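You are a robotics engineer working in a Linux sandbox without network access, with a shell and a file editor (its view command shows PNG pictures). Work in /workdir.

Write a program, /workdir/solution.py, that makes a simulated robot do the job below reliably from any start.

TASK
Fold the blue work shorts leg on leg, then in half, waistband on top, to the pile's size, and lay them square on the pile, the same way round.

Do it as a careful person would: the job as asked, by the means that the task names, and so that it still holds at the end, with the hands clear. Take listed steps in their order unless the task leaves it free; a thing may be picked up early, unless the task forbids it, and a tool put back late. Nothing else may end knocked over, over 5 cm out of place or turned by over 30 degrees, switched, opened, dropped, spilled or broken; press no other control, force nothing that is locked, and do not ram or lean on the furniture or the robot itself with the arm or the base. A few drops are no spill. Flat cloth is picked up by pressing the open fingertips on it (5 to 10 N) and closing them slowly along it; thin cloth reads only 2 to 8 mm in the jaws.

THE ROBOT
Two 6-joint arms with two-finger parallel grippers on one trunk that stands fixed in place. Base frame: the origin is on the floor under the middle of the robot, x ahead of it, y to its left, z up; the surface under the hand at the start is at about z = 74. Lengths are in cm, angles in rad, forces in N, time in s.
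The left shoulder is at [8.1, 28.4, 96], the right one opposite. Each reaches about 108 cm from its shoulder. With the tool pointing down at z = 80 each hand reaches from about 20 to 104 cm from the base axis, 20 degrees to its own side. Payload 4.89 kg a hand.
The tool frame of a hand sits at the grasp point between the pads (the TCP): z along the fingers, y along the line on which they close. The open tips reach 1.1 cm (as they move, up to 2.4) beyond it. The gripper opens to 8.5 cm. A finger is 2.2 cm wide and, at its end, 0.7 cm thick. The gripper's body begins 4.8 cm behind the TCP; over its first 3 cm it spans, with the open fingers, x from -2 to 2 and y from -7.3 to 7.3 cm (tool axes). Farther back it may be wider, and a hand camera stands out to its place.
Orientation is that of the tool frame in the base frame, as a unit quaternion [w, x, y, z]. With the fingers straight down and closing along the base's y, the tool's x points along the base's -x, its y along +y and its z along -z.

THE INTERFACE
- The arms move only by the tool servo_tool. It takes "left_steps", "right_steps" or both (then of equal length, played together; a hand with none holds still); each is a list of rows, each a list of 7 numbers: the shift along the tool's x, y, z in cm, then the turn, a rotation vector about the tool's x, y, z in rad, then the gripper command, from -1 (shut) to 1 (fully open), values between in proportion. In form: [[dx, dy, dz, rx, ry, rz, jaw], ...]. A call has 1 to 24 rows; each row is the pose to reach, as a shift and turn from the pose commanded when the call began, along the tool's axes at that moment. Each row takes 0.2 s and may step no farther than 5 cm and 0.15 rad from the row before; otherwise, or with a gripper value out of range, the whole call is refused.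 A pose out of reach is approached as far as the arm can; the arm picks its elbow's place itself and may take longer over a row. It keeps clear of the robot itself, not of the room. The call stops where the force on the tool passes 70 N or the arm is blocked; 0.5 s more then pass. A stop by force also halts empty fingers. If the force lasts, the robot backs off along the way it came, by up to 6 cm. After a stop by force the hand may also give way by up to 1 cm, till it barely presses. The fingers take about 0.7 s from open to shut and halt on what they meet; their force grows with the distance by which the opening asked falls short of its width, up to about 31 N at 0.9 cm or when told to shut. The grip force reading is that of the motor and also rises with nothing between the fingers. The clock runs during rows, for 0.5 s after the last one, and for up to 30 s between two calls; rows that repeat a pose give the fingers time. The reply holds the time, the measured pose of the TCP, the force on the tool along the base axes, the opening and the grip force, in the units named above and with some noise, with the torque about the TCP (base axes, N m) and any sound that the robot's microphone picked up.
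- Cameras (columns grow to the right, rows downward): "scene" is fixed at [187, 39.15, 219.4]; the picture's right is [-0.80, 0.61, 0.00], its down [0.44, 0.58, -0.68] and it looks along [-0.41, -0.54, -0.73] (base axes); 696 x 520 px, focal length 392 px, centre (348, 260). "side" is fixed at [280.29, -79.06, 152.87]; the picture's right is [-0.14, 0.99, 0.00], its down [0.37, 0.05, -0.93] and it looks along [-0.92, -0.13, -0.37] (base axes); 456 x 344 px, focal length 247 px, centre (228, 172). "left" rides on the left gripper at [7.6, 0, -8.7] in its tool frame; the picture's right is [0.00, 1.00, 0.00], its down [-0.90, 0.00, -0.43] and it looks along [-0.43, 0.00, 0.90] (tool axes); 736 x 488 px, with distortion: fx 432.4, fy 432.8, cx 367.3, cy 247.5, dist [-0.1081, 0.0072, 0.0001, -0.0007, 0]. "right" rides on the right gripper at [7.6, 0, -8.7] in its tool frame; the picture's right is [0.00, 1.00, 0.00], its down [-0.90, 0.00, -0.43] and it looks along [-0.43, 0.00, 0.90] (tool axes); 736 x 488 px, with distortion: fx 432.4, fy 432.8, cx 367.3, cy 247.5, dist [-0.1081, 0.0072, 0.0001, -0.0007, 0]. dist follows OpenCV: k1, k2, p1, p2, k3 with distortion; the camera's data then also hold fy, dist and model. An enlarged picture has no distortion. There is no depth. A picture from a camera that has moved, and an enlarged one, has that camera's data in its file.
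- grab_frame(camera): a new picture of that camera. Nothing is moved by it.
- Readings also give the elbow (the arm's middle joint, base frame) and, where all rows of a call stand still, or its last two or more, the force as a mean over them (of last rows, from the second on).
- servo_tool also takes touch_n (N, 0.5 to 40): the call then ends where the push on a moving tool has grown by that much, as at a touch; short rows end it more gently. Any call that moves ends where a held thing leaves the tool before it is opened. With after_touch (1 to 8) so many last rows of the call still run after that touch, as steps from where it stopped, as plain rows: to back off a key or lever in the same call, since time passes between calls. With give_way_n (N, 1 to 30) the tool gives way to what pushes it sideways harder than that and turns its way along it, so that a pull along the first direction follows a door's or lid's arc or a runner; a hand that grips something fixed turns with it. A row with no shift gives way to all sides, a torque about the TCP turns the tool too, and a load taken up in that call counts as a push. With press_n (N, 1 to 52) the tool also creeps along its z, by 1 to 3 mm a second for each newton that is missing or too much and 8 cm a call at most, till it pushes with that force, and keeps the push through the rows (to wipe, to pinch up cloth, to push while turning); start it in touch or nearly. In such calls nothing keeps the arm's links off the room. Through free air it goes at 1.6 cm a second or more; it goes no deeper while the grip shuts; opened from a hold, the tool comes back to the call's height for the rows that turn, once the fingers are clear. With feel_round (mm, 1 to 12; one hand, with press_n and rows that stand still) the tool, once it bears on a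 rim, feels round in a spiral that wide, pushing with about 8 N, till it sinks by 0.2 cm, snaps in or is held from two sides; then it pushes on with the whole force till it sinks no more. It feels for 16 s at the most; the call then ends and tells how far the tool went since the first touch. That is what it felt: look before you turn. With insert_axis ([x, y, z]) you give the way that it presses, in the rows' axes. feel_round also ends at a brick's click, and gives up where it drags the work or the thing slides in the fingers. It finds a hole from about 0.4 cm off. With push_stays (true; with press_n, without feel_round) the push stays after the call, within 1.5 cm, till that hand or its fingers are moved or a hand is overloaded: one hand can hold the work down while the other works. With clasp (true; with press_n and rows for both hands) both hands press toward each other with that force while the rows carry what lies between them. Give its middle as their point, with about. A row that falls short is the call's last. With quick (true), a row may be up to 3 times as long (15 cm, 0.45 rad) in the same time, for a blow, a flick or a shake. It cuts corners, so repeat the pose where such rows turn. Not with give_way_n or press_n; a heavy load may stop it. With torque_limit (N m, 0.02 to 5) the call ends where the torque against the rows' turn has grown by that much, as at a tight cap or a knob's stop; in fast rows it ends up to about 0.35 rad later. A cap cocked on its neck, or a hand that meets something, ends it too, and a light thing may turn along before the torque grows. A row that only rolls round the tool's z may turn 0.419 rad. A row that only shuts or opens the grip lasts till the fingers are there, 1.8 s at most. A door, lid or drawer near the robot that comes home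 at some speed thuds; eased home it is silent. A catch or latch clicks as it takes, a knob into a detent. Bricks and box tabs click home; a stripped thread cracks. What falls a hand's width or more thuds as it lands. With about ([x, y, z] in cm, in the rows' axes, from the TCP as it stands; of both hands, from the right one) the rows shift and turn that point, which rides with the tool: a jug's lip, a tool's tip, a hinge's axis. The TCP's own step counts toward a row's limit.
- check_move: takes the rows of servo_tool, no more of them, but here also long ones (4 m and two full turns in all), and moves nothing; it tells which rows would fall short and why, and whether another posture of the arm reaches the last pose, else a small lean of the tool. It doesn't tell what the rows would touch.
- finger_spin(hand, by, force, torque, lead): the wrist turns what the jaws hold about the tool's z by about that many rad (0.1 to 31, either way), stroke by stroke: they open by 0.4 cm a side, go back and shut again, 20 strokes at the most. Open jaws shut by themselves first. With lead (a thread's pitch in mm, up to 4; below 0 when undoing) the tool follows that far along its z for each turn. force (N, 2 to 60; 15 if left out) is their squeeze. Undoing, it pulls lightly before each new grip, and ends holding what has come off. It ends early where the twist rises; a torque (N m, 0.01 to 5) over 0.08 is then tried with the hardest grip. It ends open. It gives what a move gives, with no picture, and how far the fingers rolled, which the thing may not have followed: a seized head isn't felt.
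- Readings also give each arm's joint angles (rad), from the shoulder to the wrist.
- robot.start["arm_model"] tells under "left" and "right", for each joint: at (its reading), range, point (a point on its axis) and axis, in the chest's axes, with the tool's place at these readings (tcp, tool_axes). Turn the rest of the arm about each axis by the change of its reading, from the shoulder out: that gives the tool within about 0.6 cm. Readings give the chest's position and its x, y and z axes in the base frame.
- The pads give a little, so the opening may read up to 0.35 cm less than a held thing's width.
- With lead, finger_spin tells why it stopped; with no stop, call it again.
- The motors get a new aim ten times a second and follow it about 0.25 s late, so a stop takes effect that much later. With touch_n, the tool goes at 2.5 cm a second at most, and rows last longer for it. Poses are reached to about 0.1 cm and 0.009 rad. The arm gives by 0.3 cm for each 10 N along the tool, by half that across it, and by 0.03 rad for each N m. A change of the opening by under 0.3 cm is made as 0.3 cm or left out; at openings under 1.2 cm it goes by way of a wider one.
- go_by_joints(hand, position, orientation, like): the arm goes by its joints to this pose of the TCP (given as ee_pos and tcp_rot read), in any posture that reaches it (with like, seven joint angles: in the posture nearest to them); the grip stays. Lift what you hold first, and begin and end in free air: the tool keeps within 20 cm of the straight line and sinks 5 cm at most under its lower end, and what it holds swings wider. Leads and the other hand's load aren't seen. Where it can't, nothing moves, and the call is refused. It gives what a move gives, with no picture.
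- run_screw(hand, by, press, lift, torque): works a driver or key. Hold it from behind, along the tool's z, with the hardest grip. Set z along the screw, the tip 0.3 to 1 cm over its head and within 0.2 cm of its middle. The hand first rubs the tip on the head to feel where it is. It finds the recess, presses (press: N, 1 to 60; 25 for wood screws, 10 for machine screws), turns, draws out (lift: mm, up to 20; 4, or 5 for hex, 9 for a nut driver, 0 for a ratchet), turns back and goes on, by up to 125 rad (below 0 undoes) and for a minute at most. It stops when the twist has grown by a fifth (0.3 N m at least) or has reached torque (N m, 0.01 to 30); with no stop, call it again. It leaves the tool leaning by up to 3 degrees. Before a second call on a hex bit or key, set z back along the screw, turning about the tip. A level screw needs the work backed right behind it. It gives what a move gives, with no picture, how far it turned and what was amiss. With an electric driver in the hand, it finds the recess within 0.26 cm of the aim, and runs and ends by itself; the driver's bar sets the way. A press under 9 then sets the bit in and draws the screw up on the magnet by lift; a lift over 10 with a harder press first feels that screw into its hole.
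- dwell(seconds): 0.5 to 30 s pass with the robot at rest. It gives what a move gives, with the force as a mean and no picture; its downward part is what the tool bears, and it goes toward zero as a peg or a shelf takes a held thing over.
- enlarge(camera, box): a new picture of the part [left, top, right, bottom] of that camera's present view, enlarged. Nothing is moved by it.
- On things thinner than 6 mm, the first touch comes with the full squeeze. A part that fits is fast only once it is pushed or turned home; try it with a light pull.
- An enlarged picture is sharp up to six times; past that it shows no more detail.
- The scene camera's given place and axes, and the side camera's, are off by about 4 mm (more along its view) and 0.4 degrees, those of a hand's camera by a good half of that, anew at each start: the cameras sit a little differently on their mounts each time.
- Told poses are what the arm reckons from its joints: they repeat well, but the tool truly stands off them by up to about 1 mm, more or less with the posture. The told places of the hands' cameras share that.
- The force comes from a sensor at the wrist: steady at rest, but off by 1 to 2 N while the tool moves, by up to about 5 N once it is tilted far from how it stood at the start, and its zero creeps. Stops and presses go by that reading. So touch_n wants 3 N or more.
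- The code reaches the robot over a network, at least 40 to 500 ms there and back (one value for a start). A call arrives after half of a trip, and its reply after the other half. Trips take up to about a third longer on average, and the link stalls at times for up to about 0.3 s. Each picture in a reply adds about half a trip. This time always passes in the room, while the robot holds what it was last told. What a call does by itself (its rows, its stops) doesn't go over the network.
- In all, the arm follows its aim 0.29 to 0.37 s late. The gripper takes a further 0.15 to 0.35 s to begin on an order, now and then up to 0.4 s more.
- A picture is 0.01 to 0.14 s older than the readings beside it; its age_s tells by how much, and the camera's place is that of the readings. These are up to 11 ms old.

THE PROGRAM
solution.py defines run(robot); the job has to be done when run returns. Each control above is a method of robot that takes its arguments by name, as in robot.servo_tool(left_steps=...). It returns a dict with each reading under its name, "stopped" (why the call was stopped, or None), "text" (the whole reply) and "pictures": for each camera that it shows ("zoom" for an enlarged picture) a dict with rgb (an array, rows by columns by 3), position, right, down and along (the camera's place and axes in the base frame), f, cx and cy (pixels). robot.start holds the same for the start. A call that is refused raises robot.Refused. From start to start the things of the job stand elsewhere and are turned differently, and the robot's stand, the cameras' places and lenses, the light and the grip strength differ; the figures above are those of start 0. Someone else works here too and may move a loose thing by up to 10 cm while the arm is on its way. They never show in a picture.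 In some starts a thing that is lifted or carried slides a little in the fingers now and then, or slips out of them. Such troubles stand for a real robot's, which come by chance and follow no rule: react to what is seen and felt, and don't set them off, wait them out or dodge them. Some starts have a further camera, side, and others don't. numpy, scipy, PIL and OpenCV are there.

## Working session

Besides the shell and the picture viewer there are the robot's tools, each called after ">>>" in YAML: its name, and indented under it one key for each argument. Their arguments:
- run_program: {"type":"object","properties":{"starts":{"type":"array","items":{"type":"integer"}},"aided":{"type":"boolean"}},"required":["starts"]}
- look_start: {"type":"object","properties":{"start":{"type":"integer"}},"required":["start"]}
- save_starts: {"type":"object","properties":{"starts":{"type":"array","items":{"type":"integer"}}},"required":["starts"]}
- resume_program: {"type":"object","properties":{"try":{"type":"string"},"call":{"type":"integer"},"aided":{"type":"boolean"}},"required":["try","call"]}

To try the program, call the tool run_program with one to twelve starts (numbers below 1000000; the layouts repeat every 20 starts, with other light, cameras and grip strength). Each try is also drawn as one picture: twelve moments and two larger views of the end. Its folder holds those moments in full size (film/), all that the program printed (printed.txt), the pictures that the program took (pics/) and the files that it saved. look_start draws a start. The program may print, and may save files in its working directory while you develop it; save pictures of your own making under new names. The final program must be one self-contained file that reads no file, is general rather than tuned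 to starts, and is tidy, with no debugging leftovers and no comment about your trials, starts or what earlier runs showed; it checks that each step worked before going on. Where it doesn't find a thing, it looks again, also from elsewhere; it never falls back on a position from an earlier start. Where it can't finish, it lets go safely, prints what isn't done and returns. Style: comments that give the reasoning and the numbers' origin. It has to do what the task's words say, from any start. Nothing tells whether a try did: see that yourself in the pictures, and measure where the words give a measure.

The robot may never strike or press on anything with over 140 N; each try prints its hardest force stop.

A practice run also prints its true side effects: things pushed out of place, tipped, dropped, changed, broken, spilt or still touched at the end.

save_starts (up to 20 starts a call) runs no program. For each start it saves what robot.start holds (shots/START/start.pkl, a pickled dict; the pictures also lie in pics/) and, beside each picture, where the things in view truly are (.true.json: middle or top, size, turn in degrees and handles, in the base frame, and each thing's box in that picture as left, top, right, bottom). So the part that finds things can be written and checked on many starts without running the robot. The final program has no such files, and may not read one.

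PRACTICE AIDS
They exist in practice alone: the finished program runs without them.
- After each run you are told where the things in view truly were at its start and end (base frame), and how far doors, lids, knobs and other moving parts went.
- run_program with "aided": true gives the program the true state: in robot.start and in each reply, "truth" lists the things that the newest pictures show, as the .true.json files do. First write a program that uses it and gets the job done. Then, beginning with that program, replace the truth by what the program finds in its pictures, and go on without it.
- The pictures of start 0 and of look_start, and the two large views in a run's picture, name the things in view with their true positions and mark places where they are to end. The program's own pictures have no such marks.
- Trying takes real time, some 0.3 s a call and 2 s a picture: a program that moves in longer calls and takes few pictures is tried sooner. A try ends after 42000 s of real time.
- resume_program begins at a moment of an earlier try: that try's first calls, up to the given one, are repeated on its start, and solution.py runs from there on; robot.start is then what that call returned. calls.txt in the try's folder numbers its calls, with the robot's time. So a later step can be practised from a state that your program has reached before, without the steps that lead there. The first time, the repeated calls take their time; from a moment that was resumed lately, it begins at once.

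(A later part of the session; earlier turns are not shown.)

>>> run_program:
  starts: [23,25,26,34,36,38,35,30,29,37,32,20]
  aided: true

```text
start 23: the program ran to its end; ended at 12 s after 9 calls; force stops 0; side effects: none; picture: runs/007_start23/film.png
truly, at the start (base frame, cm): blue work shorts middle [53.8, 5.0, 74.3], its own corners (two of the hem, then the upper outer ends) [[30.0, 36.7, 74.7], [30.0, -26.7, 74.7], [78.0, -14.8, 74.7], [77.9, 24.5, 75.1]], the middle of its top edge [78.0, 5.0, 74.2], 100% lying open; folded beige shorts middle [46.4, -49.1, 76.4], turned -81.0 degrees; folded black shorts middle [45.8, -48.8, 74.8], turned -84.0 degrees; spares box right front ear middle [89.9, -16.1, 74.1], turned to -0.0 degrees (shut 90.0, open 0.0)
truly, at the end (base frame, cm): blue work shorts middle [53.8, 5.0, 74.3], its own corners (two of the hem, then the upper outer ends) [[30.0, 36.7, 74.7], [30.0, -26.7, 74.7], [78.0, -14.8, 74.7], [77.9, 24.5, 75.1]], the middle of its top edge [78.0, 5.0, 74.2], 100% lying open; orange packet middle [99.5, 7.5, 75.2], turned -176.0 degrees; wall plug box middle [19.1, 64.7, 98.3], turned 2.0 degrees; cabinet leg middle [19.5, 66.4, 59.9], turned 4.0 degrees; blue packet middle [101.0, -0.5, 75.1], turned 176.0 degrees; wall plug box middle [19.1, 71.5, 98.3], turned 3.0 degrees; wall plug box middle [5.8, 64.6, 98.3], turned 4.0 degrees; brass doorknob middle [109.0, 6.5, 75.5], turned 90.0 degrees
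truly, parts that move: spares box right front ear turns from 90 (shut) to 0 (open) degrees: -0 at the start, -0 to -0 on the way, -0 at the end

start 25: the program ran to its end; ended at 12 s after 9 calls; force stops 0; side effects: none; picture: runs/007_start25/film.png
truly, at the start (base frame, cm): blue work shorts middle [61.5, 3.9, 74.3], its own corners (two of the hem, then the upper outer ends) [[37.8, 35.7, 74.7], [37.7, -27.8, 74.6], [85.6, -16.0, 74.7], [85.6, 23.3, 75.1]], the middle of its top edge [85.7, 3.9, 74.2], 100% lying open; folded beige shorts middle [50.8, -57.6, 76.4], turned -85.0 degrees; spares box right front ear middle [94.9, -21.1, 74.1], turned to -0.0 degrees (shut 90.0, open 0.0); folded black shorts middle [50.1, -57.5, 74.8], turned -87.0 degrees; spares box right side middle [94.9, -32.8, 74.1], turned to 0.0 degrees (shut 90.0, open 0.0); spares box leaflet middle [78.9, -60.0, 87.3], turned 90.0 degrees; spares box right back ear middle [95.0, -44.4, 74.1], turned to 0.0 degrees (shut 90.0, open 0.0)
truly, at the end (base frame, cm): blue work shorts middle [61.5, 3.9, 74.3], its own corners (two of the hem, then the upper outer ends) [[37.8, 35.7, 74.7], [37.7, -27.8, 74.6], [85.6, -16.0, 74.7], [85.6, 23.3, 75.1]], the middle of its top edge [85.7, 3.9, 74.2], 100% lying open; wall plug box middle [24.1, 59.7, 98.3], turned 2.0 degrees; orange packet middle [104.5, 2.5, 75.2], turned -176.0 degrees; cabinet leg middle [24.5, 61.4, 59.9], turned 4.0 degrees; blue packet middle [106.0, -5.5, 75.1], turned 176.0 degrees; wall plug box middle [10.8, 59.6, 98.3], turned 4.0 degrees; brass doorknob middle [114.0, 1.5, 75.5], turned 90.0 degrees
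truly, parts that move: spares box right front ear turns from 90 (shut) to 0 (open) degrees: -0 at the start, -0 to -0 on the way, -0 at the end; spares box right side turns from 90 (shut) to 0 (open) degrees: 0 at the start, 0 to 0 on the way, 0 at the end; spares box right back ear turns from 90 (shut) to 0 (open) degrees: 0 at the start, 0 to 0 on the way, 0 at the end

start 26: the program ran to its end; ended at 11 s after 9 calls; force stops 0; side effects: none; picture: runs/007_start26/film.png
truly, at the start (base frame, cm): blue work shorts middle [51.8, 16.7, 74.3], its own corners (two of the hem, then the upper outer ends) [[26.0, 46.8, 74.6], [30.1, -16.5, 74.6], [77.2, -1.5, 74.7], [74.6, 37.7, 75.1]], the middle of its top edge [75.9, 18.3, 74.2], 100% lying open; spares box right front ear middle [84.9, -11.1, 74.1], turned to -0.0 degrees (shut 90.0, open 0.0); spares box right side middle [84.9, -22.8, 74.1], turned to 0.0 degrees (shut 90.0, open 0.0)
truly, at the end (base frame, cm): blue work shorts middle [51.8, 16.7, 74.3], its own corners (two of the hem, then the upper outer ends) [[26.0, 46.8, 74.6], [30.1, -16.5, 74.6], [77.2, -1.5, 74.7], [74.6, 37.7, 75.1]], the middle of its top edge [75.9, 18.3, 74.2], 100% lying open; wall plug box middle [14.1, 69.7, 98.3], turned 2.0 degrees; cabinet leg middle [14.5, 71.4, 59.9], turned 4.0 degrees; wall plug box middle [14.1, 76.5, 98.3], turned 3.0 degrees; orange packet middle [94.5, 12.5, 75.2], turned -176.0 degrees; wall plug box middle [0.8, 69.6, 98.3], turned 4.0 degrees
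truly, parts that move: spares box right front ear turns from 90 (shut) to 0 (open) degrees: -0 at the start, -0 to -0 on the way, -0 at the end; spares box right side turns from 90 (shut) to 0 (open) degrees: 0 at the start, 0 to 0 on the way, 0 at the end

start 34: the program ran to its end; ended at 13 s after 9 calls; force stops 0; side effects: none; picture: runs/007_start34/film.png
truly, at the start (base frame, cm): blue work shorts middle [52.3, 12.5, 74.3], its own corners (two of the hem, then the upper outer ends) [[25.8, 42.0, 74.7], [31.4, -21.2, 74.7], [78.1, -5.1, 74.7], [74.6, 34.0, 75.1]], the middle of its top edge [76.4, 14.7, 74.2], 100% lying open; spares box right front ear middle [90.0, -16.1, 74.1], turned to -0.0 degrees (shut 90.0, open 0.0); folded beige shorts middle [45.8, -50.1, 76.4], turned -83.0 degrees; folded black shorts middle [45.2, -49.8, 74.8], turned -85.0 degrees; spares box right side middle [89.9, -27.8, 74.1], turned to 0.0 degrees (shut 90.0, open 0.0)
truly, at the end (base frame, cm): blue work shorts middle [52.3, 12.5, 74.3], its own corners (two of the hem, then the upper outer ends) [[25.8, 42.0, 74.7], [31.4, -21.2, 74.7], [78.1, -5.1, 74.7], [74.6, 34.0, 75.1]], the middle of its top edge [76.4, 14.7, 74.2], 100% lying open; wall plug box middle [19.1, 64.7, 98.3], turned 2.0 degrees; cabinet leg middle [19.5, 66.4, 59.9], turned 4.0 degrees; wall plug box middle [19.1, 71.5, 98.3], turned 3.0 degrees; cabinet leg middle [8.2, 66.1, 59.9], turned -4.0 degrees; cabinet leg middle [19.7, 77.1, 59.9], turned -1.0 degrees; orange packet middle [99.5, 7.5, 75.2], turned -176.0 degrees
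truly, parts that move: spares box right front ear turns from 90 (shut) to 0 (open) degrees: -0 at the start, -0 to -0 on the way, -0 at the end; spares box right side turns from 90 (shut) to 0 (open) degrees: 0 at the start, 0 to 0 on the way, 0 at the end

start 36: the program ran to its end; ended at 11 s after 9 calls; force stops 0; side effects: none; picture: runs/007_start36/film.png
truly, at the start (base frame, cm): blue work shorts middle [48.8, 0.0, 74.3], its own corners (two of the hem, then the upper outer ends) [[25.0, 31.7, 74.7], [25.0, -31.7, 74.7], [73.0, -19.8, 74.7], [72.9, 19.5, 75.1]], the middle of its top edge [73.0, 0.0, 74.2], 100% lying open; spares box leaflet middle [69.0, -60.0, 87.3], turned 90.0 degrees; spares box right side middle [84.9, -32.8, 74.1], turned to 0.0 degrees (shut 90.0, open 0.0); spares box right back ear middle [85.0, -44.3, 74.1], turned to 0.0 degrees (shut 90.0, open 0.0); spares box right front ear middle [85.0, -21.1, 74.1], turned to -0.0 degrees (shut 90.0, open 0.0); spares box right lid wing middle [86.0, -55.7, 74.1], turned to 0.0 degrees (shut 90.0, open 0.0); spares box middle [96.0, -32.8, 74.1], turned -180.0 degrees; spares box back wall middle [96.0, -44.4, 74.1], turned to -0.0 degrees (shut 90.0, open 0.0); spares box front wall middle [96.0, -21.2, 74.1], turned to -0.0 degrees (shut 90.0, open 0.0)
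truly, at the end (base frame, cm): blue work shorts middle [48.8, 0.0, 74.3], its own corners (two of the hem, then the upper outer ends) [[25.0, 31.7, 74.7], [25.0, -31.7, 74.7], [73.0, -19.8, 74.7], [72.9, 19.5, 75.1]], the middle of its top edge [73.0, 0.0, 74.2], 100% lying open; orange packet middle [94.5, 2.5, 75.2], turned -176.0 degrees; cabinet leg middle [14.5, 61.4, 59.9], turned 4.0 degrees; blue packet middle [96.0, -5.5, 75.1], turned 176.0 degrees; brass doorknob middle [104.0, 1.5, 75.5], turned 90.0 degrees
truly, parts that move: spares box right side turns from 90 (shut) to 0 (open) degrees: 0 at the start, 0 to 0 on the way, 0 at the end; spares box right back ear turns from 90 (shut) to 0 (open) degrees: 0 at the start, 0 to 0 on the way, 0 at the end; spares box right front ear turns from 90 (shut) to 0 (open) degrees: -0 at the start, -0 to -0 on the way, -0 at the end; spares box right lid wing turns from 90 (shut) to 0 (open) degrees: 0 at the start, 0 to 0 on the way, 0 at the end; spares box back wall turns from 90 (shut) to 0 (open) degrees: -0 at the start, -0 to -0 on the way, -0 at the end; spares box front wall turns from 90 (shut) to 0 (open) degrees: -0 at the start, -0 to -0 on the way, -0 at the end

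start 38: the program ran to its end; ended at 14 s after 9 calls; force stops 0; side effects: none; picture: runs/007_start38/film.png
truly, at the start (base frame, cm): blue work shorts middle [51.6, 3.7, 74.3], its own corners (two of the hem, then the upper outer ends) [[27.4, 35.1, 74.6], [28.3, -28.3, 74.7], [76.0, -15.8, 74.7], [75.4, 23.5, 75.1]], the middle of its top edge [75.8, 4.0, 74.2], 100% lying open; spares box right front ear middle [89.9, -21.1, 74.1], turned to -0.0 degrees (shut 90.0, open 0.0); spares box right side middle [89.9, -32.8, 74.1], turned to 0.0 degrees (shut 90.0, open 0.0); spares box right back ear middle [90.0, -44.4, 74.1], turned to 0.0 degrees (shut 90.0, open 0.0); spares box leaflet middle [73.9, -60.0, 87.3], turned 90.0 degrees; spares box front wall middle [101.0, -21.3, 74.1], turned to -0.0 degrees (shut 90.0, open 0.0); spares box wall top middle [101.0, -18.5, 74.1], turned to -0.0 degrees (shut 90.0, open 0.0); spares box inner wall middle [101.0, -15.8, 74.1], turned to 0.0 degrees (shut 90.0, open 0.0)
truly, at the end (base frame, cm): blue work shorts middle [51.6, 3.7, 74.3], its own corners (two of the hem, then the upper outer ends) [[27.4, 35.1, 74.6], [28.3, -28.3, 74.7], [76.0, -15.8, 74.7], [75.4, 23.5, 75.1]], the middle of its top edge [75.8, 4.0, 74.2], 100% lying open; wall plug box middle [19.1, 59.7, 98.3], turned 2.0 degrees; cabinet leg middle [19.5, 61.4, 59.9], turned 4.0 degrees; wall plug box middle [19.1, 66.5, 98.3], turned 3.0 degrees; wall plug box middle [5.8, 59.6, 98.3], turned 4.0 degrees; orange packet middle [99.5, 2.5, 75.2], turned -176.0 degrees; cabinet leg middle [8.3, 61.1, 59.9], turned -4.0 degrees
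truly, parts that move: spares box right front ear turns from 90 (shut) to 0 (open) degrees: -0 at the start, -0 to -0 on the way, -0 at the end; spares box right side turns from 90 (shut) to 0 (open) degrees: 0 at the start, 0 to 0 on the way, 0 at the end; spares box right back ear turns from 90 (shut) to 0 (open) degrees: 0 at the start, 0 to 0 on the way, 0 at the end; spares box front wall turns from 90 (shut) to 0 (open) degrees: -0 at the start, -0 to -0 on the way, -0 at the end; spares box wall top turns from 90 (shut) to 0 (open) degrees: -0 at the start, -0 to -0 on the way, -0 at the end; spares box inner wall turns from 90 (shut) to 0 (open) degrees: 0 at the start, 0 to 0 on the way, 0 at the end

start 35: the program ran to its end; ended at 12 s after 9 calls; force stops 0; side effects: none; picture: runs/007_start35/film.png
truly, at the start (base frame, cm): blue work shorts middle [57.2, 16.0, 74.3], its own corners (two of the hem, then the upper outer ends) [[33.2, 47.5, 74.6], [33.6, -15.9, 74.6], [81.5, -3.7, 74.7], [81.2, 35.6, 75.1]], the middle of its top edge [81.4, 16.2, 74.2], 100% lying open; folded beige shorts middle [49.7, -43.8, 76.4], turned -89.0 degrees; folded black shorts middle [48.9, -44.1, 74.8], turned -91.0 degrees; spares box leaflet middle [78.9, -50.0, 87.3], turned 90.0 degrees; spares box right side middle [94.9, -22.8, 74.1], turned to 0.0 degrees (shut 90.0, open 0.0); spares box right front ear middle [94.9, -11.1, 74.1], turned to -0.0 degrees (shut 90.0, open 0.0); spares box right back ear middle [95.0, -34.4, 74.1], turned to 0.0 degrees (shut 90.0, open 0.0)
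truly, at the end (base frame, cm): blue work shorts middle [57.2, 16.0, 74.3], its own corners (two of the hem, then the upper outer ends) [[33.2, 47.5, 74.6], [33.6, -15.9, 74.6], [81.5, -3.7, 74.7], [81.2, 35.6, 75.1]], the middle of its top edge [81.4, 16.2, 74.2], 100% lying open; wall plug box middle [24.1, 69.7, 98.3], turned 2.0 degrees; cabinet leg middle [24.5, 71.4, 59.9], turned 4.0 degrees; wall plug box middle [10.8, 69.6, 98.3], turned 4.0 degrees; orange packet middle [104.5, 12.5, 75.2], turned -176.0 degrees; cabinet leg middle [13.3, 71.1, 59.9], turned -4.0 degrees; cabinet leg middle [24.7, 82.1, 59.9], turned -1.0 degrees
truly, parts that move: spares box right side turns from 90 (shut) to 0 (open) degrees: 0 at the start, 0 to 0 on the way, 0 at the end; spares box right front ear turns from 90 (shut) to 0 (open) degrees: -0 at the start, -0 to -0 on the way, -0 at the end; spares box right back ear turns from 90 (shut) to 0 (open) degrees: 0 at the start, 0 to 0 on the way, 0 at the end
  off right [-0.05 -0.57 -0.03] 0.005

start 30: the program ran to its end; ended at 15 s after 9 calls; force stops 0; side effects: none; picture: runs/007_start30/film.png
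truly, at the start (base frame, cm): blue work shorts middle [46.5, 6.7, 74.3], its own corners (two of the hem, then the upper outer ends) [[23.8, 39.2, 74.6], [21.7, -24.2, 74.7], [70.0, -13.9, 74.7], [71.2, 25.3, 75.1]], the middle of its top edge [70.7, 5.9, 74.2], 100% lying open; spares box right front ear middle [84.9, -21.1, 74.1], turned to -0.0 degrees (shut 90.0, open 0.0); spares box right side middle [84.9, -32.8, 74.1], turned to 0.0 degrees (shut 90.0, open 0.0)
truly, at the end (base frame, cm): blue work shorts middle [46.5, 6.7, 74.3], its own corners (two of the hem, then the upper outer ends) [[23.8, 39.2, 74.6], [21.7, -24.2, 74.7], [70.0, -13.9, 74.7], [71.2, 25.3, 75.1]], the middle of its top edge [70.7, 5.9, 74.2], 100% lying open; cabinet leg middle [14.5, 61.4, 59.9], turned 4.0 degrees; cabinet leg middle [3.3, 61.1, 59.9], turned -4.0 degrees; orange packet middle [94.5, 2.5, 75.2], turned -176.0 degrees; cabinet leg middle [14.7, 72.1, 59.9], turned -1.0 degrees
truly, parts that move: spares box right front ear turns from 90 (shut) to 0 (open) degrees: -0 at the start, -0 to -0 on the way, -0 at the end; spares box right side turns from 90 (shut) to 0 (open) degrees: 0 at the start, 0 to 0 on the way, 0 at the end

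start 29: the program ran to its end; ended at 12 s after 9 calls; force stops 0; side effects: none; picture: runs/007_start29/film.png
truly, at the start (base frame, cm): blue work shorts middle [49.2, 5.9, 74.3], its own corners (two of the hem, then the upper outer ends) [[22.8, 35.5, 74.6], [28.2, -27.7, 74.6], [75.0, -11.8, 74.7], [71.5, 27.4, 75.0]], the middle of its top edge [73.3, 8.0, 74.2], 100% lying open; spares box leaflet middle [69.0, -60.0, 87.3], turned 90.0 degrees; spares box right side middle [84.9, -32.8, 74.1], turned to 0.0 degrees (shut 90.0, open 0.0); spares box right front ear middle [85.0, -21.1, 74.1], turned to -0.0 degrees (shut 90.0, open 0.0); spares box right back ear middle [85.0, -44.3, 74.1], turned to 0.0 degrees (shut 90.0, open 0.0); folded beige shorts middle [41.9, -53.8, 76.4], turned -92.0 degrees; folded black shorts middle [41.0, -53.6, 74.8], turned -95.0 degrees; spares box right lid wing middle [86.0, -55.7, 74.1], turned to 0.0 degrees (shut 90.0, open 0.0); spares box middle [96.0, -32.8, 74.1], turned -180.0 degrees; spares box front wall middle [96.0, -21.2, 74.1], turned to -0.0 degrees (shut 90.0, open 0.0); spares box back wall middle [96.0, -44.4, 74.1], turned to -0.0 degrees (shut 90.0, open 0.0); spares box wall top middle [96.0, -18.5, 74.1], turned to -0.0 degrees (shut 90.0, open 0.0)
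truly, at the end (base frame, cm): blue work shorts middle [49.2, 5.9, 74.3], its own corners (two of the hem, then the upper outer ends) [[22.8, 35.5, 74.6], [28.2, -27.7, 74.6], [75.0, -11.8, 74.7], [71.5, 27.4, 75.0]], the middle of its top edge [73.3, 8.0, 74.2], 100% lying open; wall plug box middle [14.1, 59.7, 98.3], turned 2.0 degrees; cabinet leg middle [14.5, 61.4, 59.9], turned 4.0 degrees; wall plug box middle [14.1, 66.5, 98.3], turned 3.0 degrees; wall plug box middle [0.8, 59.6, 98.3], turned 4.0 degrees; orange packet middle [94.5, 2.5, 75.2], turned -176.0 degrees
truly, parts that move: spares box right side turns from 90 (shut) to 0 (open) degrees: 0 at the start, 0 to 0 on the way, 0 at the end; spares box right front ear turns from 90 (shut) to 0 (open) degrees: -0 at the start, -0 to -0 on the way, -0 at the end; spares box right back ear turns from 90 (shut) to 0 (open) degrees: 0 at the start, 0 to 0 on the way, 0 at the end; spares box right lid wing turns from 90 (shut) to 0 (open) degrees: 0 at the start, 0 to 0 on the way, 0 at the end; spares box front wall turns from 90 (shut) to 0 (open) degrees: -0 at the start, -0 to -0 on the way, -0 at the end; spares box back wall turns from 90 (shut) to 0 (open) degrees: -0 at the start, -0 to -0 on the way, -0 at the end; spares box wall top turns from 90 (shut) to 0 (open) degrees: -0 at the start, -0 to -0 on the way, -0 at the end

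start 37: the program ran to its end; ended at 11 s after 9 calls; force stops 0; side effects: none; picture: runs/007_start37/film.png
truly, at the start (base frame, cm): blue work shorts middle [51.8, 4.8, 74.3], its own corners (two of the hem, then the upper outer ends) [[30.2, 38.0, 74.6], [26.0, -25.2, 74.6], [74.6, -16.6, 74.7], [77.1, 22.6, 75.1]], the middle of its top edge [75.9, 3.2, 74.2], 100% lying open; orange packet middle [94.5, 2.5, 75.2], turned -176.0 degrees; spares box right front ear middle [84.9, -21.1, 74.1], turned to -0.0 degrees (shut 90.0, open 0.0); folded beige shorts middle [42.0, -56.1, 76.4], turned -92.0 degrees; folded black shorts middle [41.2, -56.0, 74.8], turned -95.0 degrees; spares box right side middle [84.9, -32.8, 74.1], turned to 0.0 degrees (shut 90.0, open 0.0)
truly, at the end (base frame, cm): blue work shorts middle [51.8, 4.8, 74.3], its own corners (two of the hem, then the upper outer ends) [[30.2, 38.0, 74.6], [26.0, -25.2, 74.6], [74.6, -16.6, 74.7], [77.1, 22.6, 75.1]], the middle of its top edge [75.9, 3.2, 74.2], 100% lying open; orange packet middle [94.5, 2.5, 75.2], turned -176.0 degrees; wall plug box middle [14.1, 59.7, 98.3], turned 2.0 degrees; blue packet middle [96.0, -5.5, 75.1], turned 176.0 degrees; brass doorknob middle [104.0, 1.5, 75.5], turned 90.0 degrees; wall plug box middle [0.8, 59.6, 98.3], turned 4.0 degrees
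truly, parts that move: spares box right front ear turns from 90 (shut) to 0 (open) degrees: -0 at the start, -0 to -0 on the way, -0 at the end; spares box right side turns from 90 (shut) to 0 (open) degrees: 0 at the start, 0 to 0 on the way, 0 at the end

start 32: the program ran to its end; ended at 14 s after 9 calls; force stops 0; side effects: none; picture: runs/007_start32/film.png
truly, at the start (base frame, cm): blue work shorts middle [48.8, 0.0, 74.3], its own corners (two of the hem, then the upper outer ends) [[25.0, 31.7, 74.7], [25.0, -31.7, 74.7], [73.0, -19.8, 74.7], [72.9, 19.5, 75.1]], the middle of its top edge [73.0, 0.0, 74.2], 100% lying open; orange packet middle [94.5, 2.5, 75.2], turned -176.0 degrees
truly, at the end (base frame, cm): blue work shorts middle [48.8, 0.0, 74.3], its own corners (two of the hem, then the upper outer ends) [[25.0, 31.7, 74.7], [25.0, -31.7, 74.7], [73.0, -19.8, 74.7], [72.9, 19.5, 75.1]], the middle of its top edge [73.0, 0.0, 74.2], 100% lying open; orange packet middle [94.5, 2.5, 75.2], turned -176.0 degrees; wall plug box middle [14.1, 59.7, 98.3], turned 2.0 degrees; cabinet leg middle [14.5, 61.4, 59.9], turned 4.0 degrees; blue packet middle [96.0, -5.5, 75.1], turned 176.0 degrees; wall plug box middle [14.1, 66.5, 98.3], turned 3.0 degrees; wall plug box middle [0.8, 59.6, 98.3], turned 4.0 degrees; brass doorknob middle [104.0, 1.5, 75.5], turned 90.0 degrees

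start 20: the program ran to its end; ended at 13 s after 9 calls; force stops 0; side effects: none; picture: runs/007_start20/film.png
truly, at the start (base frame, cm): blue work shorts middle [54.1, 15.9, 74.3], its own corners (two of the hem, then the upper outer ends) [[30.5, 47.8, 74.6], [30.1, -15.6, 74.6], [78.1, -4.1, 74.7], [78.3, 35.2, 75.1]], the middle of its top edge [78.3, 15.8, 74.2], 100% lying open; spares box right front ear middle [90.0, -11.1, 74.1], turned to -0.0 degrees (shut 90.0, open 0.0); spares box right side middle [89.9, -22.8, 74.1], turned to 0.0 degrees (shut 90.0, open 0.0); folded beige shorts middle [46.8, -44.9, 76.4], turned -91.0 degrees; folded black shorts middle [45.9, -44.9, 74.8], turned -94.0 degrees; spares box right back ear middle [90.0, -34.3, 74.1], turned to 0.0 degrees (shut 90.0, open 0.0); spares box leaflet middle [73.9, -50.0, 87.3], turned 90.0 degrees
truly, at the end (base frame, cm): blue work shorts middle [54.1, 15.9, 74.3], its own corners (two of the hem, then the upper outer ends) [[30.5, 47.8, 74.6], [30.1, -15.6, 74.6], [78.1, -4.1, 74.7], [78.3, 35.2, 75.1]], the middle of its top edge [78.3, 15.8, 74.2], 100% lying open; wall plug box middle [19.1, 69.7, 98.3], turned 2.0 degrees; cabinet leg middle [19.5, 71.4, 59.9], turned 4.0 degrees; wall plug box middle [19.1, 76.5, 98.3], turned 3.0 degrees; orange packet middle [99.5, 12.5, 75.2], turned -176.0 degrees; wall plug box middle [5.8, 69.6, 98.3], turned 4.0 degrees; cabinet leg middle [8.2, 71.1, 59.9], turned -4.0 degrees; cabinet leg middle [19.7, 82.1, 59.9], turned -1.0 degrees
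truly, parts that move: spares box right front ear turns from 90 (shut) to 0 (open) degrees: -0 at the start, -0 to -0 on the way, -0 at the end; spares box right side turns from 90 (shut) to 0 (open) degrees: 0 at the start, 0 to 0 on the way, 0 at the end; spares box right back ear turns from 90 (shut) to 0 (open) degrees: 0 at the start, 0 to 0 on the way, 0 at the end
```

```bash
cd /workdir; ls; ls dev runs; cat dev/lib.py; cat dev/p1.py; cat dev/p2.py; cat dev/e5.py
```

```text
dev
pics
runs
shots
solution.py
start0
dev:
a.png
b.png
e1.py
e2.py
e3.py
e4.py
e5.py
e6.py
k2.py
k3.py
k4.py
k5.py
kin.py
lib.py
m0.png
m1.png
mk.sh
mont.py
o.py
p1.py
p2.py
sheet.py

runs:
002_start0
003_start1
004_start1
005_start7
006_start7
007_start20
007_start23
007_start25
007_start26
007_start29
007_start30
007_start32
007_start34
007_start35
007_start36
007_start37
007_start38
import numpy as np, cv2, time, pickle
from scipy.spatial.transform import Rotation as Rot, Slerp
DOWN = Rot.from_quat([0, 1, 0, 0])
def quat(q): return Rot.from_quat([q[1], q[2], q[3], q[0]])
def ori(yaw=0., tilt=0., toward=0.):
    """yaw deg about base z; then the fingers lean by tilt deg so as to point toward azimuth `toward`."""
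    a = np.radians(toward)
    return Rot.from_rotvec(np.radians(tilt) * np.array([np.sin(a), -np.cos(a), 0])) * Rot.from_euler('z', yaw, degrees=True) * DOWN
def jaw_for(w): return float(np.clip(w / 8.5 * 2 - 1, -1, 1))
class Bot:
    def __init__(s, robot):
        s.r = robot; s.last = robot.start; s.p = {}; s.R = {}; s.j = {}; s.n = 0
        for h in ('left', 'right'):
            s.sync(h); w = s.last[h + '_gripper_width']; s.j[h] = jaw_for(w) if w > 1.2 else -1.
    def sync(s, h):
        s.p[h] = np.array(s.last[h + '_ee_pos'], float); s.R[h] = quat(s.last[h + '_tcp_rot'])
    def pos(s, h): return np.array(s.last[h + '_ee_pos'], float)
    def rows(s, h, path):
        Ri = s.R[h].inv()
        return [[*map(float, Ri.apply(p - s.p[h])), *map(float, (Ri * R).as_rotvec()), float(j)] for p, R, j in path]
    def say(s, tag, hs=('left', 'right')):
        l = s.last
        print(f"[{tag}] t={l['time']} wall={time.time()%10000:.0f} stop={l['stopped']}", *[f"| {h[0]} p={l[h+'_ee_pos']} F={l[h+'_wrist_force']} w={l[h+'_gripper_width']} g={l[h+'_finger_force']}" for h in hs if h+'_ee_pos' in l], flush=True)
    def play(s, paths, tag='', **kw):
        n = max(len(p) for p in paths.values())
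        paths = {h: p + [p[-1]] * (n - len(p)) for h, p in paths.items()}
        for i in range(0, n, 24):
            rep = s.r.servo_tool(**{h + '_steps': s.rows(h, p[i:i + 24]) for h, p in paths.items()}, **kw)
            s.last = {**s.last, **rep}
            for h, p in paths.items():
                s.p[h], s.R[h], s.j[h] = p[i:i + 24][-1]
                off = s.pos(h) - s.p[h]; ang = (s.R[h].inv() * quat(s.last[h + '_tcp_rot'])).magnitude()
                if 'press_n' not in kw and (np.linalg.norm(off) > 0.4 or ang > .015): print('  off', h, off.round(2), round(ang, 3))
                if ang > 0.04: s.sync(h)
                s.p[h] = s.pos(h) - (np.array([0, 0, .025 * kw['press_n']]) if 'press_n' in kw else 0)
            s.say(tag, list(paths))
            if rep['stopped']: return False
        return True
    def line(s, a, b, n):
        sl = Slerp([0, 1], Rot.concatenate([a[1], b[1]]))
        return [(a[0] + (b[0] - a[0]) * t, sl(t), b[2]) for t in np.arange(1, n + 1) / n]
    def cur(s, h): return (s.p[h], s.R[h], s.j[h])
    def plan(s, ways, step=4.5, turn=0.14):
        """ways: {hand: [(p,R,j),...]} equal length lists, None keeps."""
        cur = {h: s.cur(h) for h in ways}; out = {h: [] for h in ways}
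        for k in range(len(next(iter(ways.values())))):
            nxt = {}
            for h in ways:
                w = tuple(ways[h][k]) + (None,) * 2
                nxt[h] = tuple(cur[h][i] if w[i] is None else (np.array(w[i], float) if i == 0 else w[i]) for i in range(3))
            n = max(1, *[int(np.ceil(max(np.linalg.norm(nxt[h][0] - cur[h][0]) / step, (cur[h][1].inv() * nxt[h][1]).magnitude() / turn))) for h in ways])
            for h in ways: out[h] += s.line(cur[h], nxt[h], n)
            cur = nxt
        return out
    def go(s, tag='', step=4.5, turn=0.14, kw={}, **ways):
        return s.play(s.plan({h: (w if isinstance(w, list) else [w]) for h, w in ways.items()}, step, turn), tag, **kw)
    def check(s, **ways):
        rep = s.r.check_move(**{h + '_steps': s.rows(h, [(np.array(w[0], float), w[1], s.j[h]) for w in ws]) for h, ws in ways.items()})
        return rep['text']
    def pic(s, cam):
        rep = s.r.grab_frame(camera=cam); return rep['pictures'][cam]
    def zoom(s, P, half=40, cam='scene'):
        c = s.cams[cam]; d = np.array(P, float) - c['position']; z = d @ c['along']
        u = d @ c['right'] / z * c['f'] + c['cx']; v = d @ c['down'] / z * c['f'] + c['cy']; r = half / z * c['f']
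        H, W = c['rgb'].shape[:2]
        return s.r.enlarge(camera=cam, box=[int(max(0, u - r)), int(max(0, v - r * .75)), int(min(W, u + r)), int(min(H, v + r * .75))])['pictures']['zoom']
def ry(d): return Rot.from_euler('y',d,degrees=True)
def rx(d): return Rot.from_euler('x',d,degrees=True)
def rz(d): return Rot.from_euler('z',d,degrees=True)
def tip(w): return float(np.interp(w,[0,2,4,6,8.5],[2.4,2.37,2.2,1.85,1.1]))
def truth(b,tag='',cam='scene'):
    rep=b.r.grab_frame(camera=cam); t=rep['truth']; t=t['things'] if isinstance(t,dict) else t
    for o in t:
        if 'blue work' in o['name']:
            print('TRUTH',tag,{k:v for k,v in o.items() if k not in('box','name','corners')},flush=True); return o
H=('left','right')
def thing(b,name):
    t=b.r.start['truth']; t=t['things'] if isinstance(t,dict) else t
    return [o for o in t if name in o['name']][0]
def phase1(b):
    o=thing(b,'blue work'); c=np.array(o['own_corners']); m=(c[0]+c[1])/2; n=np.array(o['neck'])
    F=rz(np.degrees(np.arctan2(n[1]-m[1],n[0]-m[0]))); O=np.array([m[0],m[1],74.])
    W=3.4; j=jaw_for(W)
    edge={'left':np.array([39,22.7,0]),'right':np.array([3.5,31.15,0])}
    yaw={'left':16,'right':8}
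    nrm={h:rz(yaw[h]).apply([0,1,0]) for h in H}; R0={h:F*rz(yaw[h])*ori() for h in H}
    p={h:O+F.apply(edge[h]+nrm[h]*(.3-W/2))+[0,0,tip(W)+.4] for h in H}
    b.go('pre', left=[(p['left']+[0,0,14],R0['left'],j),(p['left']+[0,0,4],),(p['left']+[0,0,.3],)], right=[(p['right']+[0,-25,10],R0['right'],j),(p['right']+[0,-6,4],),(p['right']+[0,0,.3],)])
    b.play({h:[b.cur(h)]*5 for h in H},'press',press_n=7)
    ws=np.linspace(W,.4,8)[1:]; N={h:F.apply(nrm[h]) for h in H}
    b.play({h:[(b.p[h]-N[h]*(W-w)/2,b.R[h],jaw_for(w) if w>1.2 else -1) for w in ws]+[(b.p[h]-N[h]*(W-.4)/2,b.R[h],-1)]*2 for h in H},'pinch',press_n=7)
    P={'left':[],'right':[]}
    for h in H:
        q=F.inv().apply(b.p[h]-O); d=q[1]
        for a in np.linspace(0,np.pi,25)[1:]:
            s=a/np.pi; roll=np.interp(s,[0,.25,.7,1],[0,35,35,10]) if h=='right' else np.interp(s,[0,.4,.7,1],[0,20,20,10])
            P[h].append((O+F.apply([q[0],d*np.cos(a)+.4*s,q[2]+.65*d*abs(np.sin(a))**1.3+1.9*s]),F*rx(roll)*rz(yaw[h]*np.cos(a))*ori(),-1))
    b.play(P,'flip'); b.pic('left'); b.pic('right'); truth(b,'flipped')
    j=jaw_for(2.5); N={h:F.apply(rz(-yaw[h]).apply([0,-1,0])) for h in H}
    b.play({h:[(b.p[h],b.R[h],j)]+[(b.p[h]+N[h]*k+[0,0,z],b.R[h],j) for k,z in((1,0),(2,.1),(3,.3),(4,.8),(4.5,2),(4.5,4))] for h in P},'release')
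    b.go('look', left=(O+[25,15,25],ori(90,20,-90),1), right=(O+[17,-25,38],ori(0,15,180),1))
    b.pic('right'); b.zoom(O+[24,-12,2],40); truth(b,'end1')
    return O,F
def phase2(b,O,F,pc,pyaw,W=6.,TL=40,TR=40,rot=(15,25)):
    j=jaw_for(W); Lw=27.7
    con={'left':np.array([48-Lw,-4.2,0]),'right':np.array([48-Lw,-25.,0])}
    R0={'left':ori(90,TL,-90),'right':ori(-90,TR,90)}
    # lower corner of the tip on the cloth
    q={h:con[h]+[0,0,.7]+R0[h].apply([1.1,0,-tip(W)]) for h in H}
    p={h:O+F.apply(q[h]) for h in H}
    b.go('pre2', **{h:[(p[h]+[0,0,12],F*R0[h],j),(p[h]+[0,0,3],),(p[h]+[0,0,.5],)] for h in H})
    ax=[float(v) for v in (R0['left'].inv().apply([0,0,-1])+R0['right'].inv().apply([0,0,-1]))/2]; print(ax)
    b.play({h:[b.cur(h)]*6 for h in H},'press2',press_n=8,insert_axis=ax)
    b.pic('left'); b.pic('right')
    ws=np.linspace(W,1,8)[1:]
    b.play({h:[(b.p[h]-b.R[h].apply([0,0,tip(w)-tip(W)]),b.R[h],jaw_for(w) if w>1.2 else -1) for w in ws]+[(b.p[h]-b.R[h].apply([0,0,2.4-tip(W)]),b.R[h],-1)]*2 for h in H},'pinch2',press_n=8,insert_axis=ax)
    b.pic('left'); b.pic('right'); b.zoom(O+[24,-12,2],40); truth(b,'pinched2')
    q={h:F.inv().apply(b.p[h]-O)-[48-Lw,0,0] for h in H}
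    G=rz(pyaw); PO=np.array([pc[0],pc[1],0])+G.apply([-13.6,15.85+.3,0])  # near left corner
    def at(u,z,k=0): return {h:(PO+G.apply([u+q[h][0],q[h][1],z]),G*ry(-k*rot[i])*R0[h],-1) for i,h in enumerate(H)}
    zt=77.2+Lw+1.
    b.go('lift',step=3,**{h:[(b.p[h]+[0,0,2],),(np.r_[b.p[h][:2],zt],)] for h in H})
    b.zoom(O+[20,-12,15],45); truth(b,'lifted')
    a=at(29,zt); s=(1-np.cos(np.linspace(0,np.pi,19)[1:]))/2
    b.play({h:[(b.p[h]+(a[h][0]-b.p[h])*t,b.R[h]*Rot.from_rotvec((b.R[h].inv()*a[h][1]).as_rotvec()*t),-1) for t in s] for h in H},'carry')
    b.pic('left'); b.pic('right'); b.zoom(np.r_[pc,88],45); truth(b,'carried')
    way=[at(28,zt-2.5),at(16,77.2+15,.3)]
    b.go('lay1',step=1.8,**{h:[w[h] for w in way] for h in H}); b.zoom(np.r_[pc,82],35); truth(b,'lay1')
    way=[at(7,77.2+6,.9),at(2.3,77.2+3.3,1)]
    b.go('lay2',step=1.8,**{h:[w[h] for w in way] for h in H}); b.pic('left'); b.pic('right'); b.zoom(np.r_[pc,82],35); truth(b,'lay2')
    j=jaw_for(4)
    b.play({h:[(b.p[h],b.R[h],j)]*2+[(b.p[h]+G.apply([-k,0,z]),b.R[h],j) for k,z in((.5,.5),(1,1.5),(1.5,3),(1.5,5),(0,8))] for h in H},'release2')
    truth(b,'released2')
    b.go('look2', left=[(b.p['left']+[8,15,5],),([50,5,100],ori(45,10,-90),1)], right=[(b.p['right']+[8,0,8],),(np.r_[pc,112]+[-4,0,0],ori(0,20,180),1)])
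    b.pic('right'); b.zoom(np.r_[pc,79],25); truth(b,'end2','right')
def run(robot):
    b = Bot(robot); b.cams = robot.start['pictures']
    O,F=phase1(b)
    phase2(b,O,F,[46.8,-45.7],-1)
```

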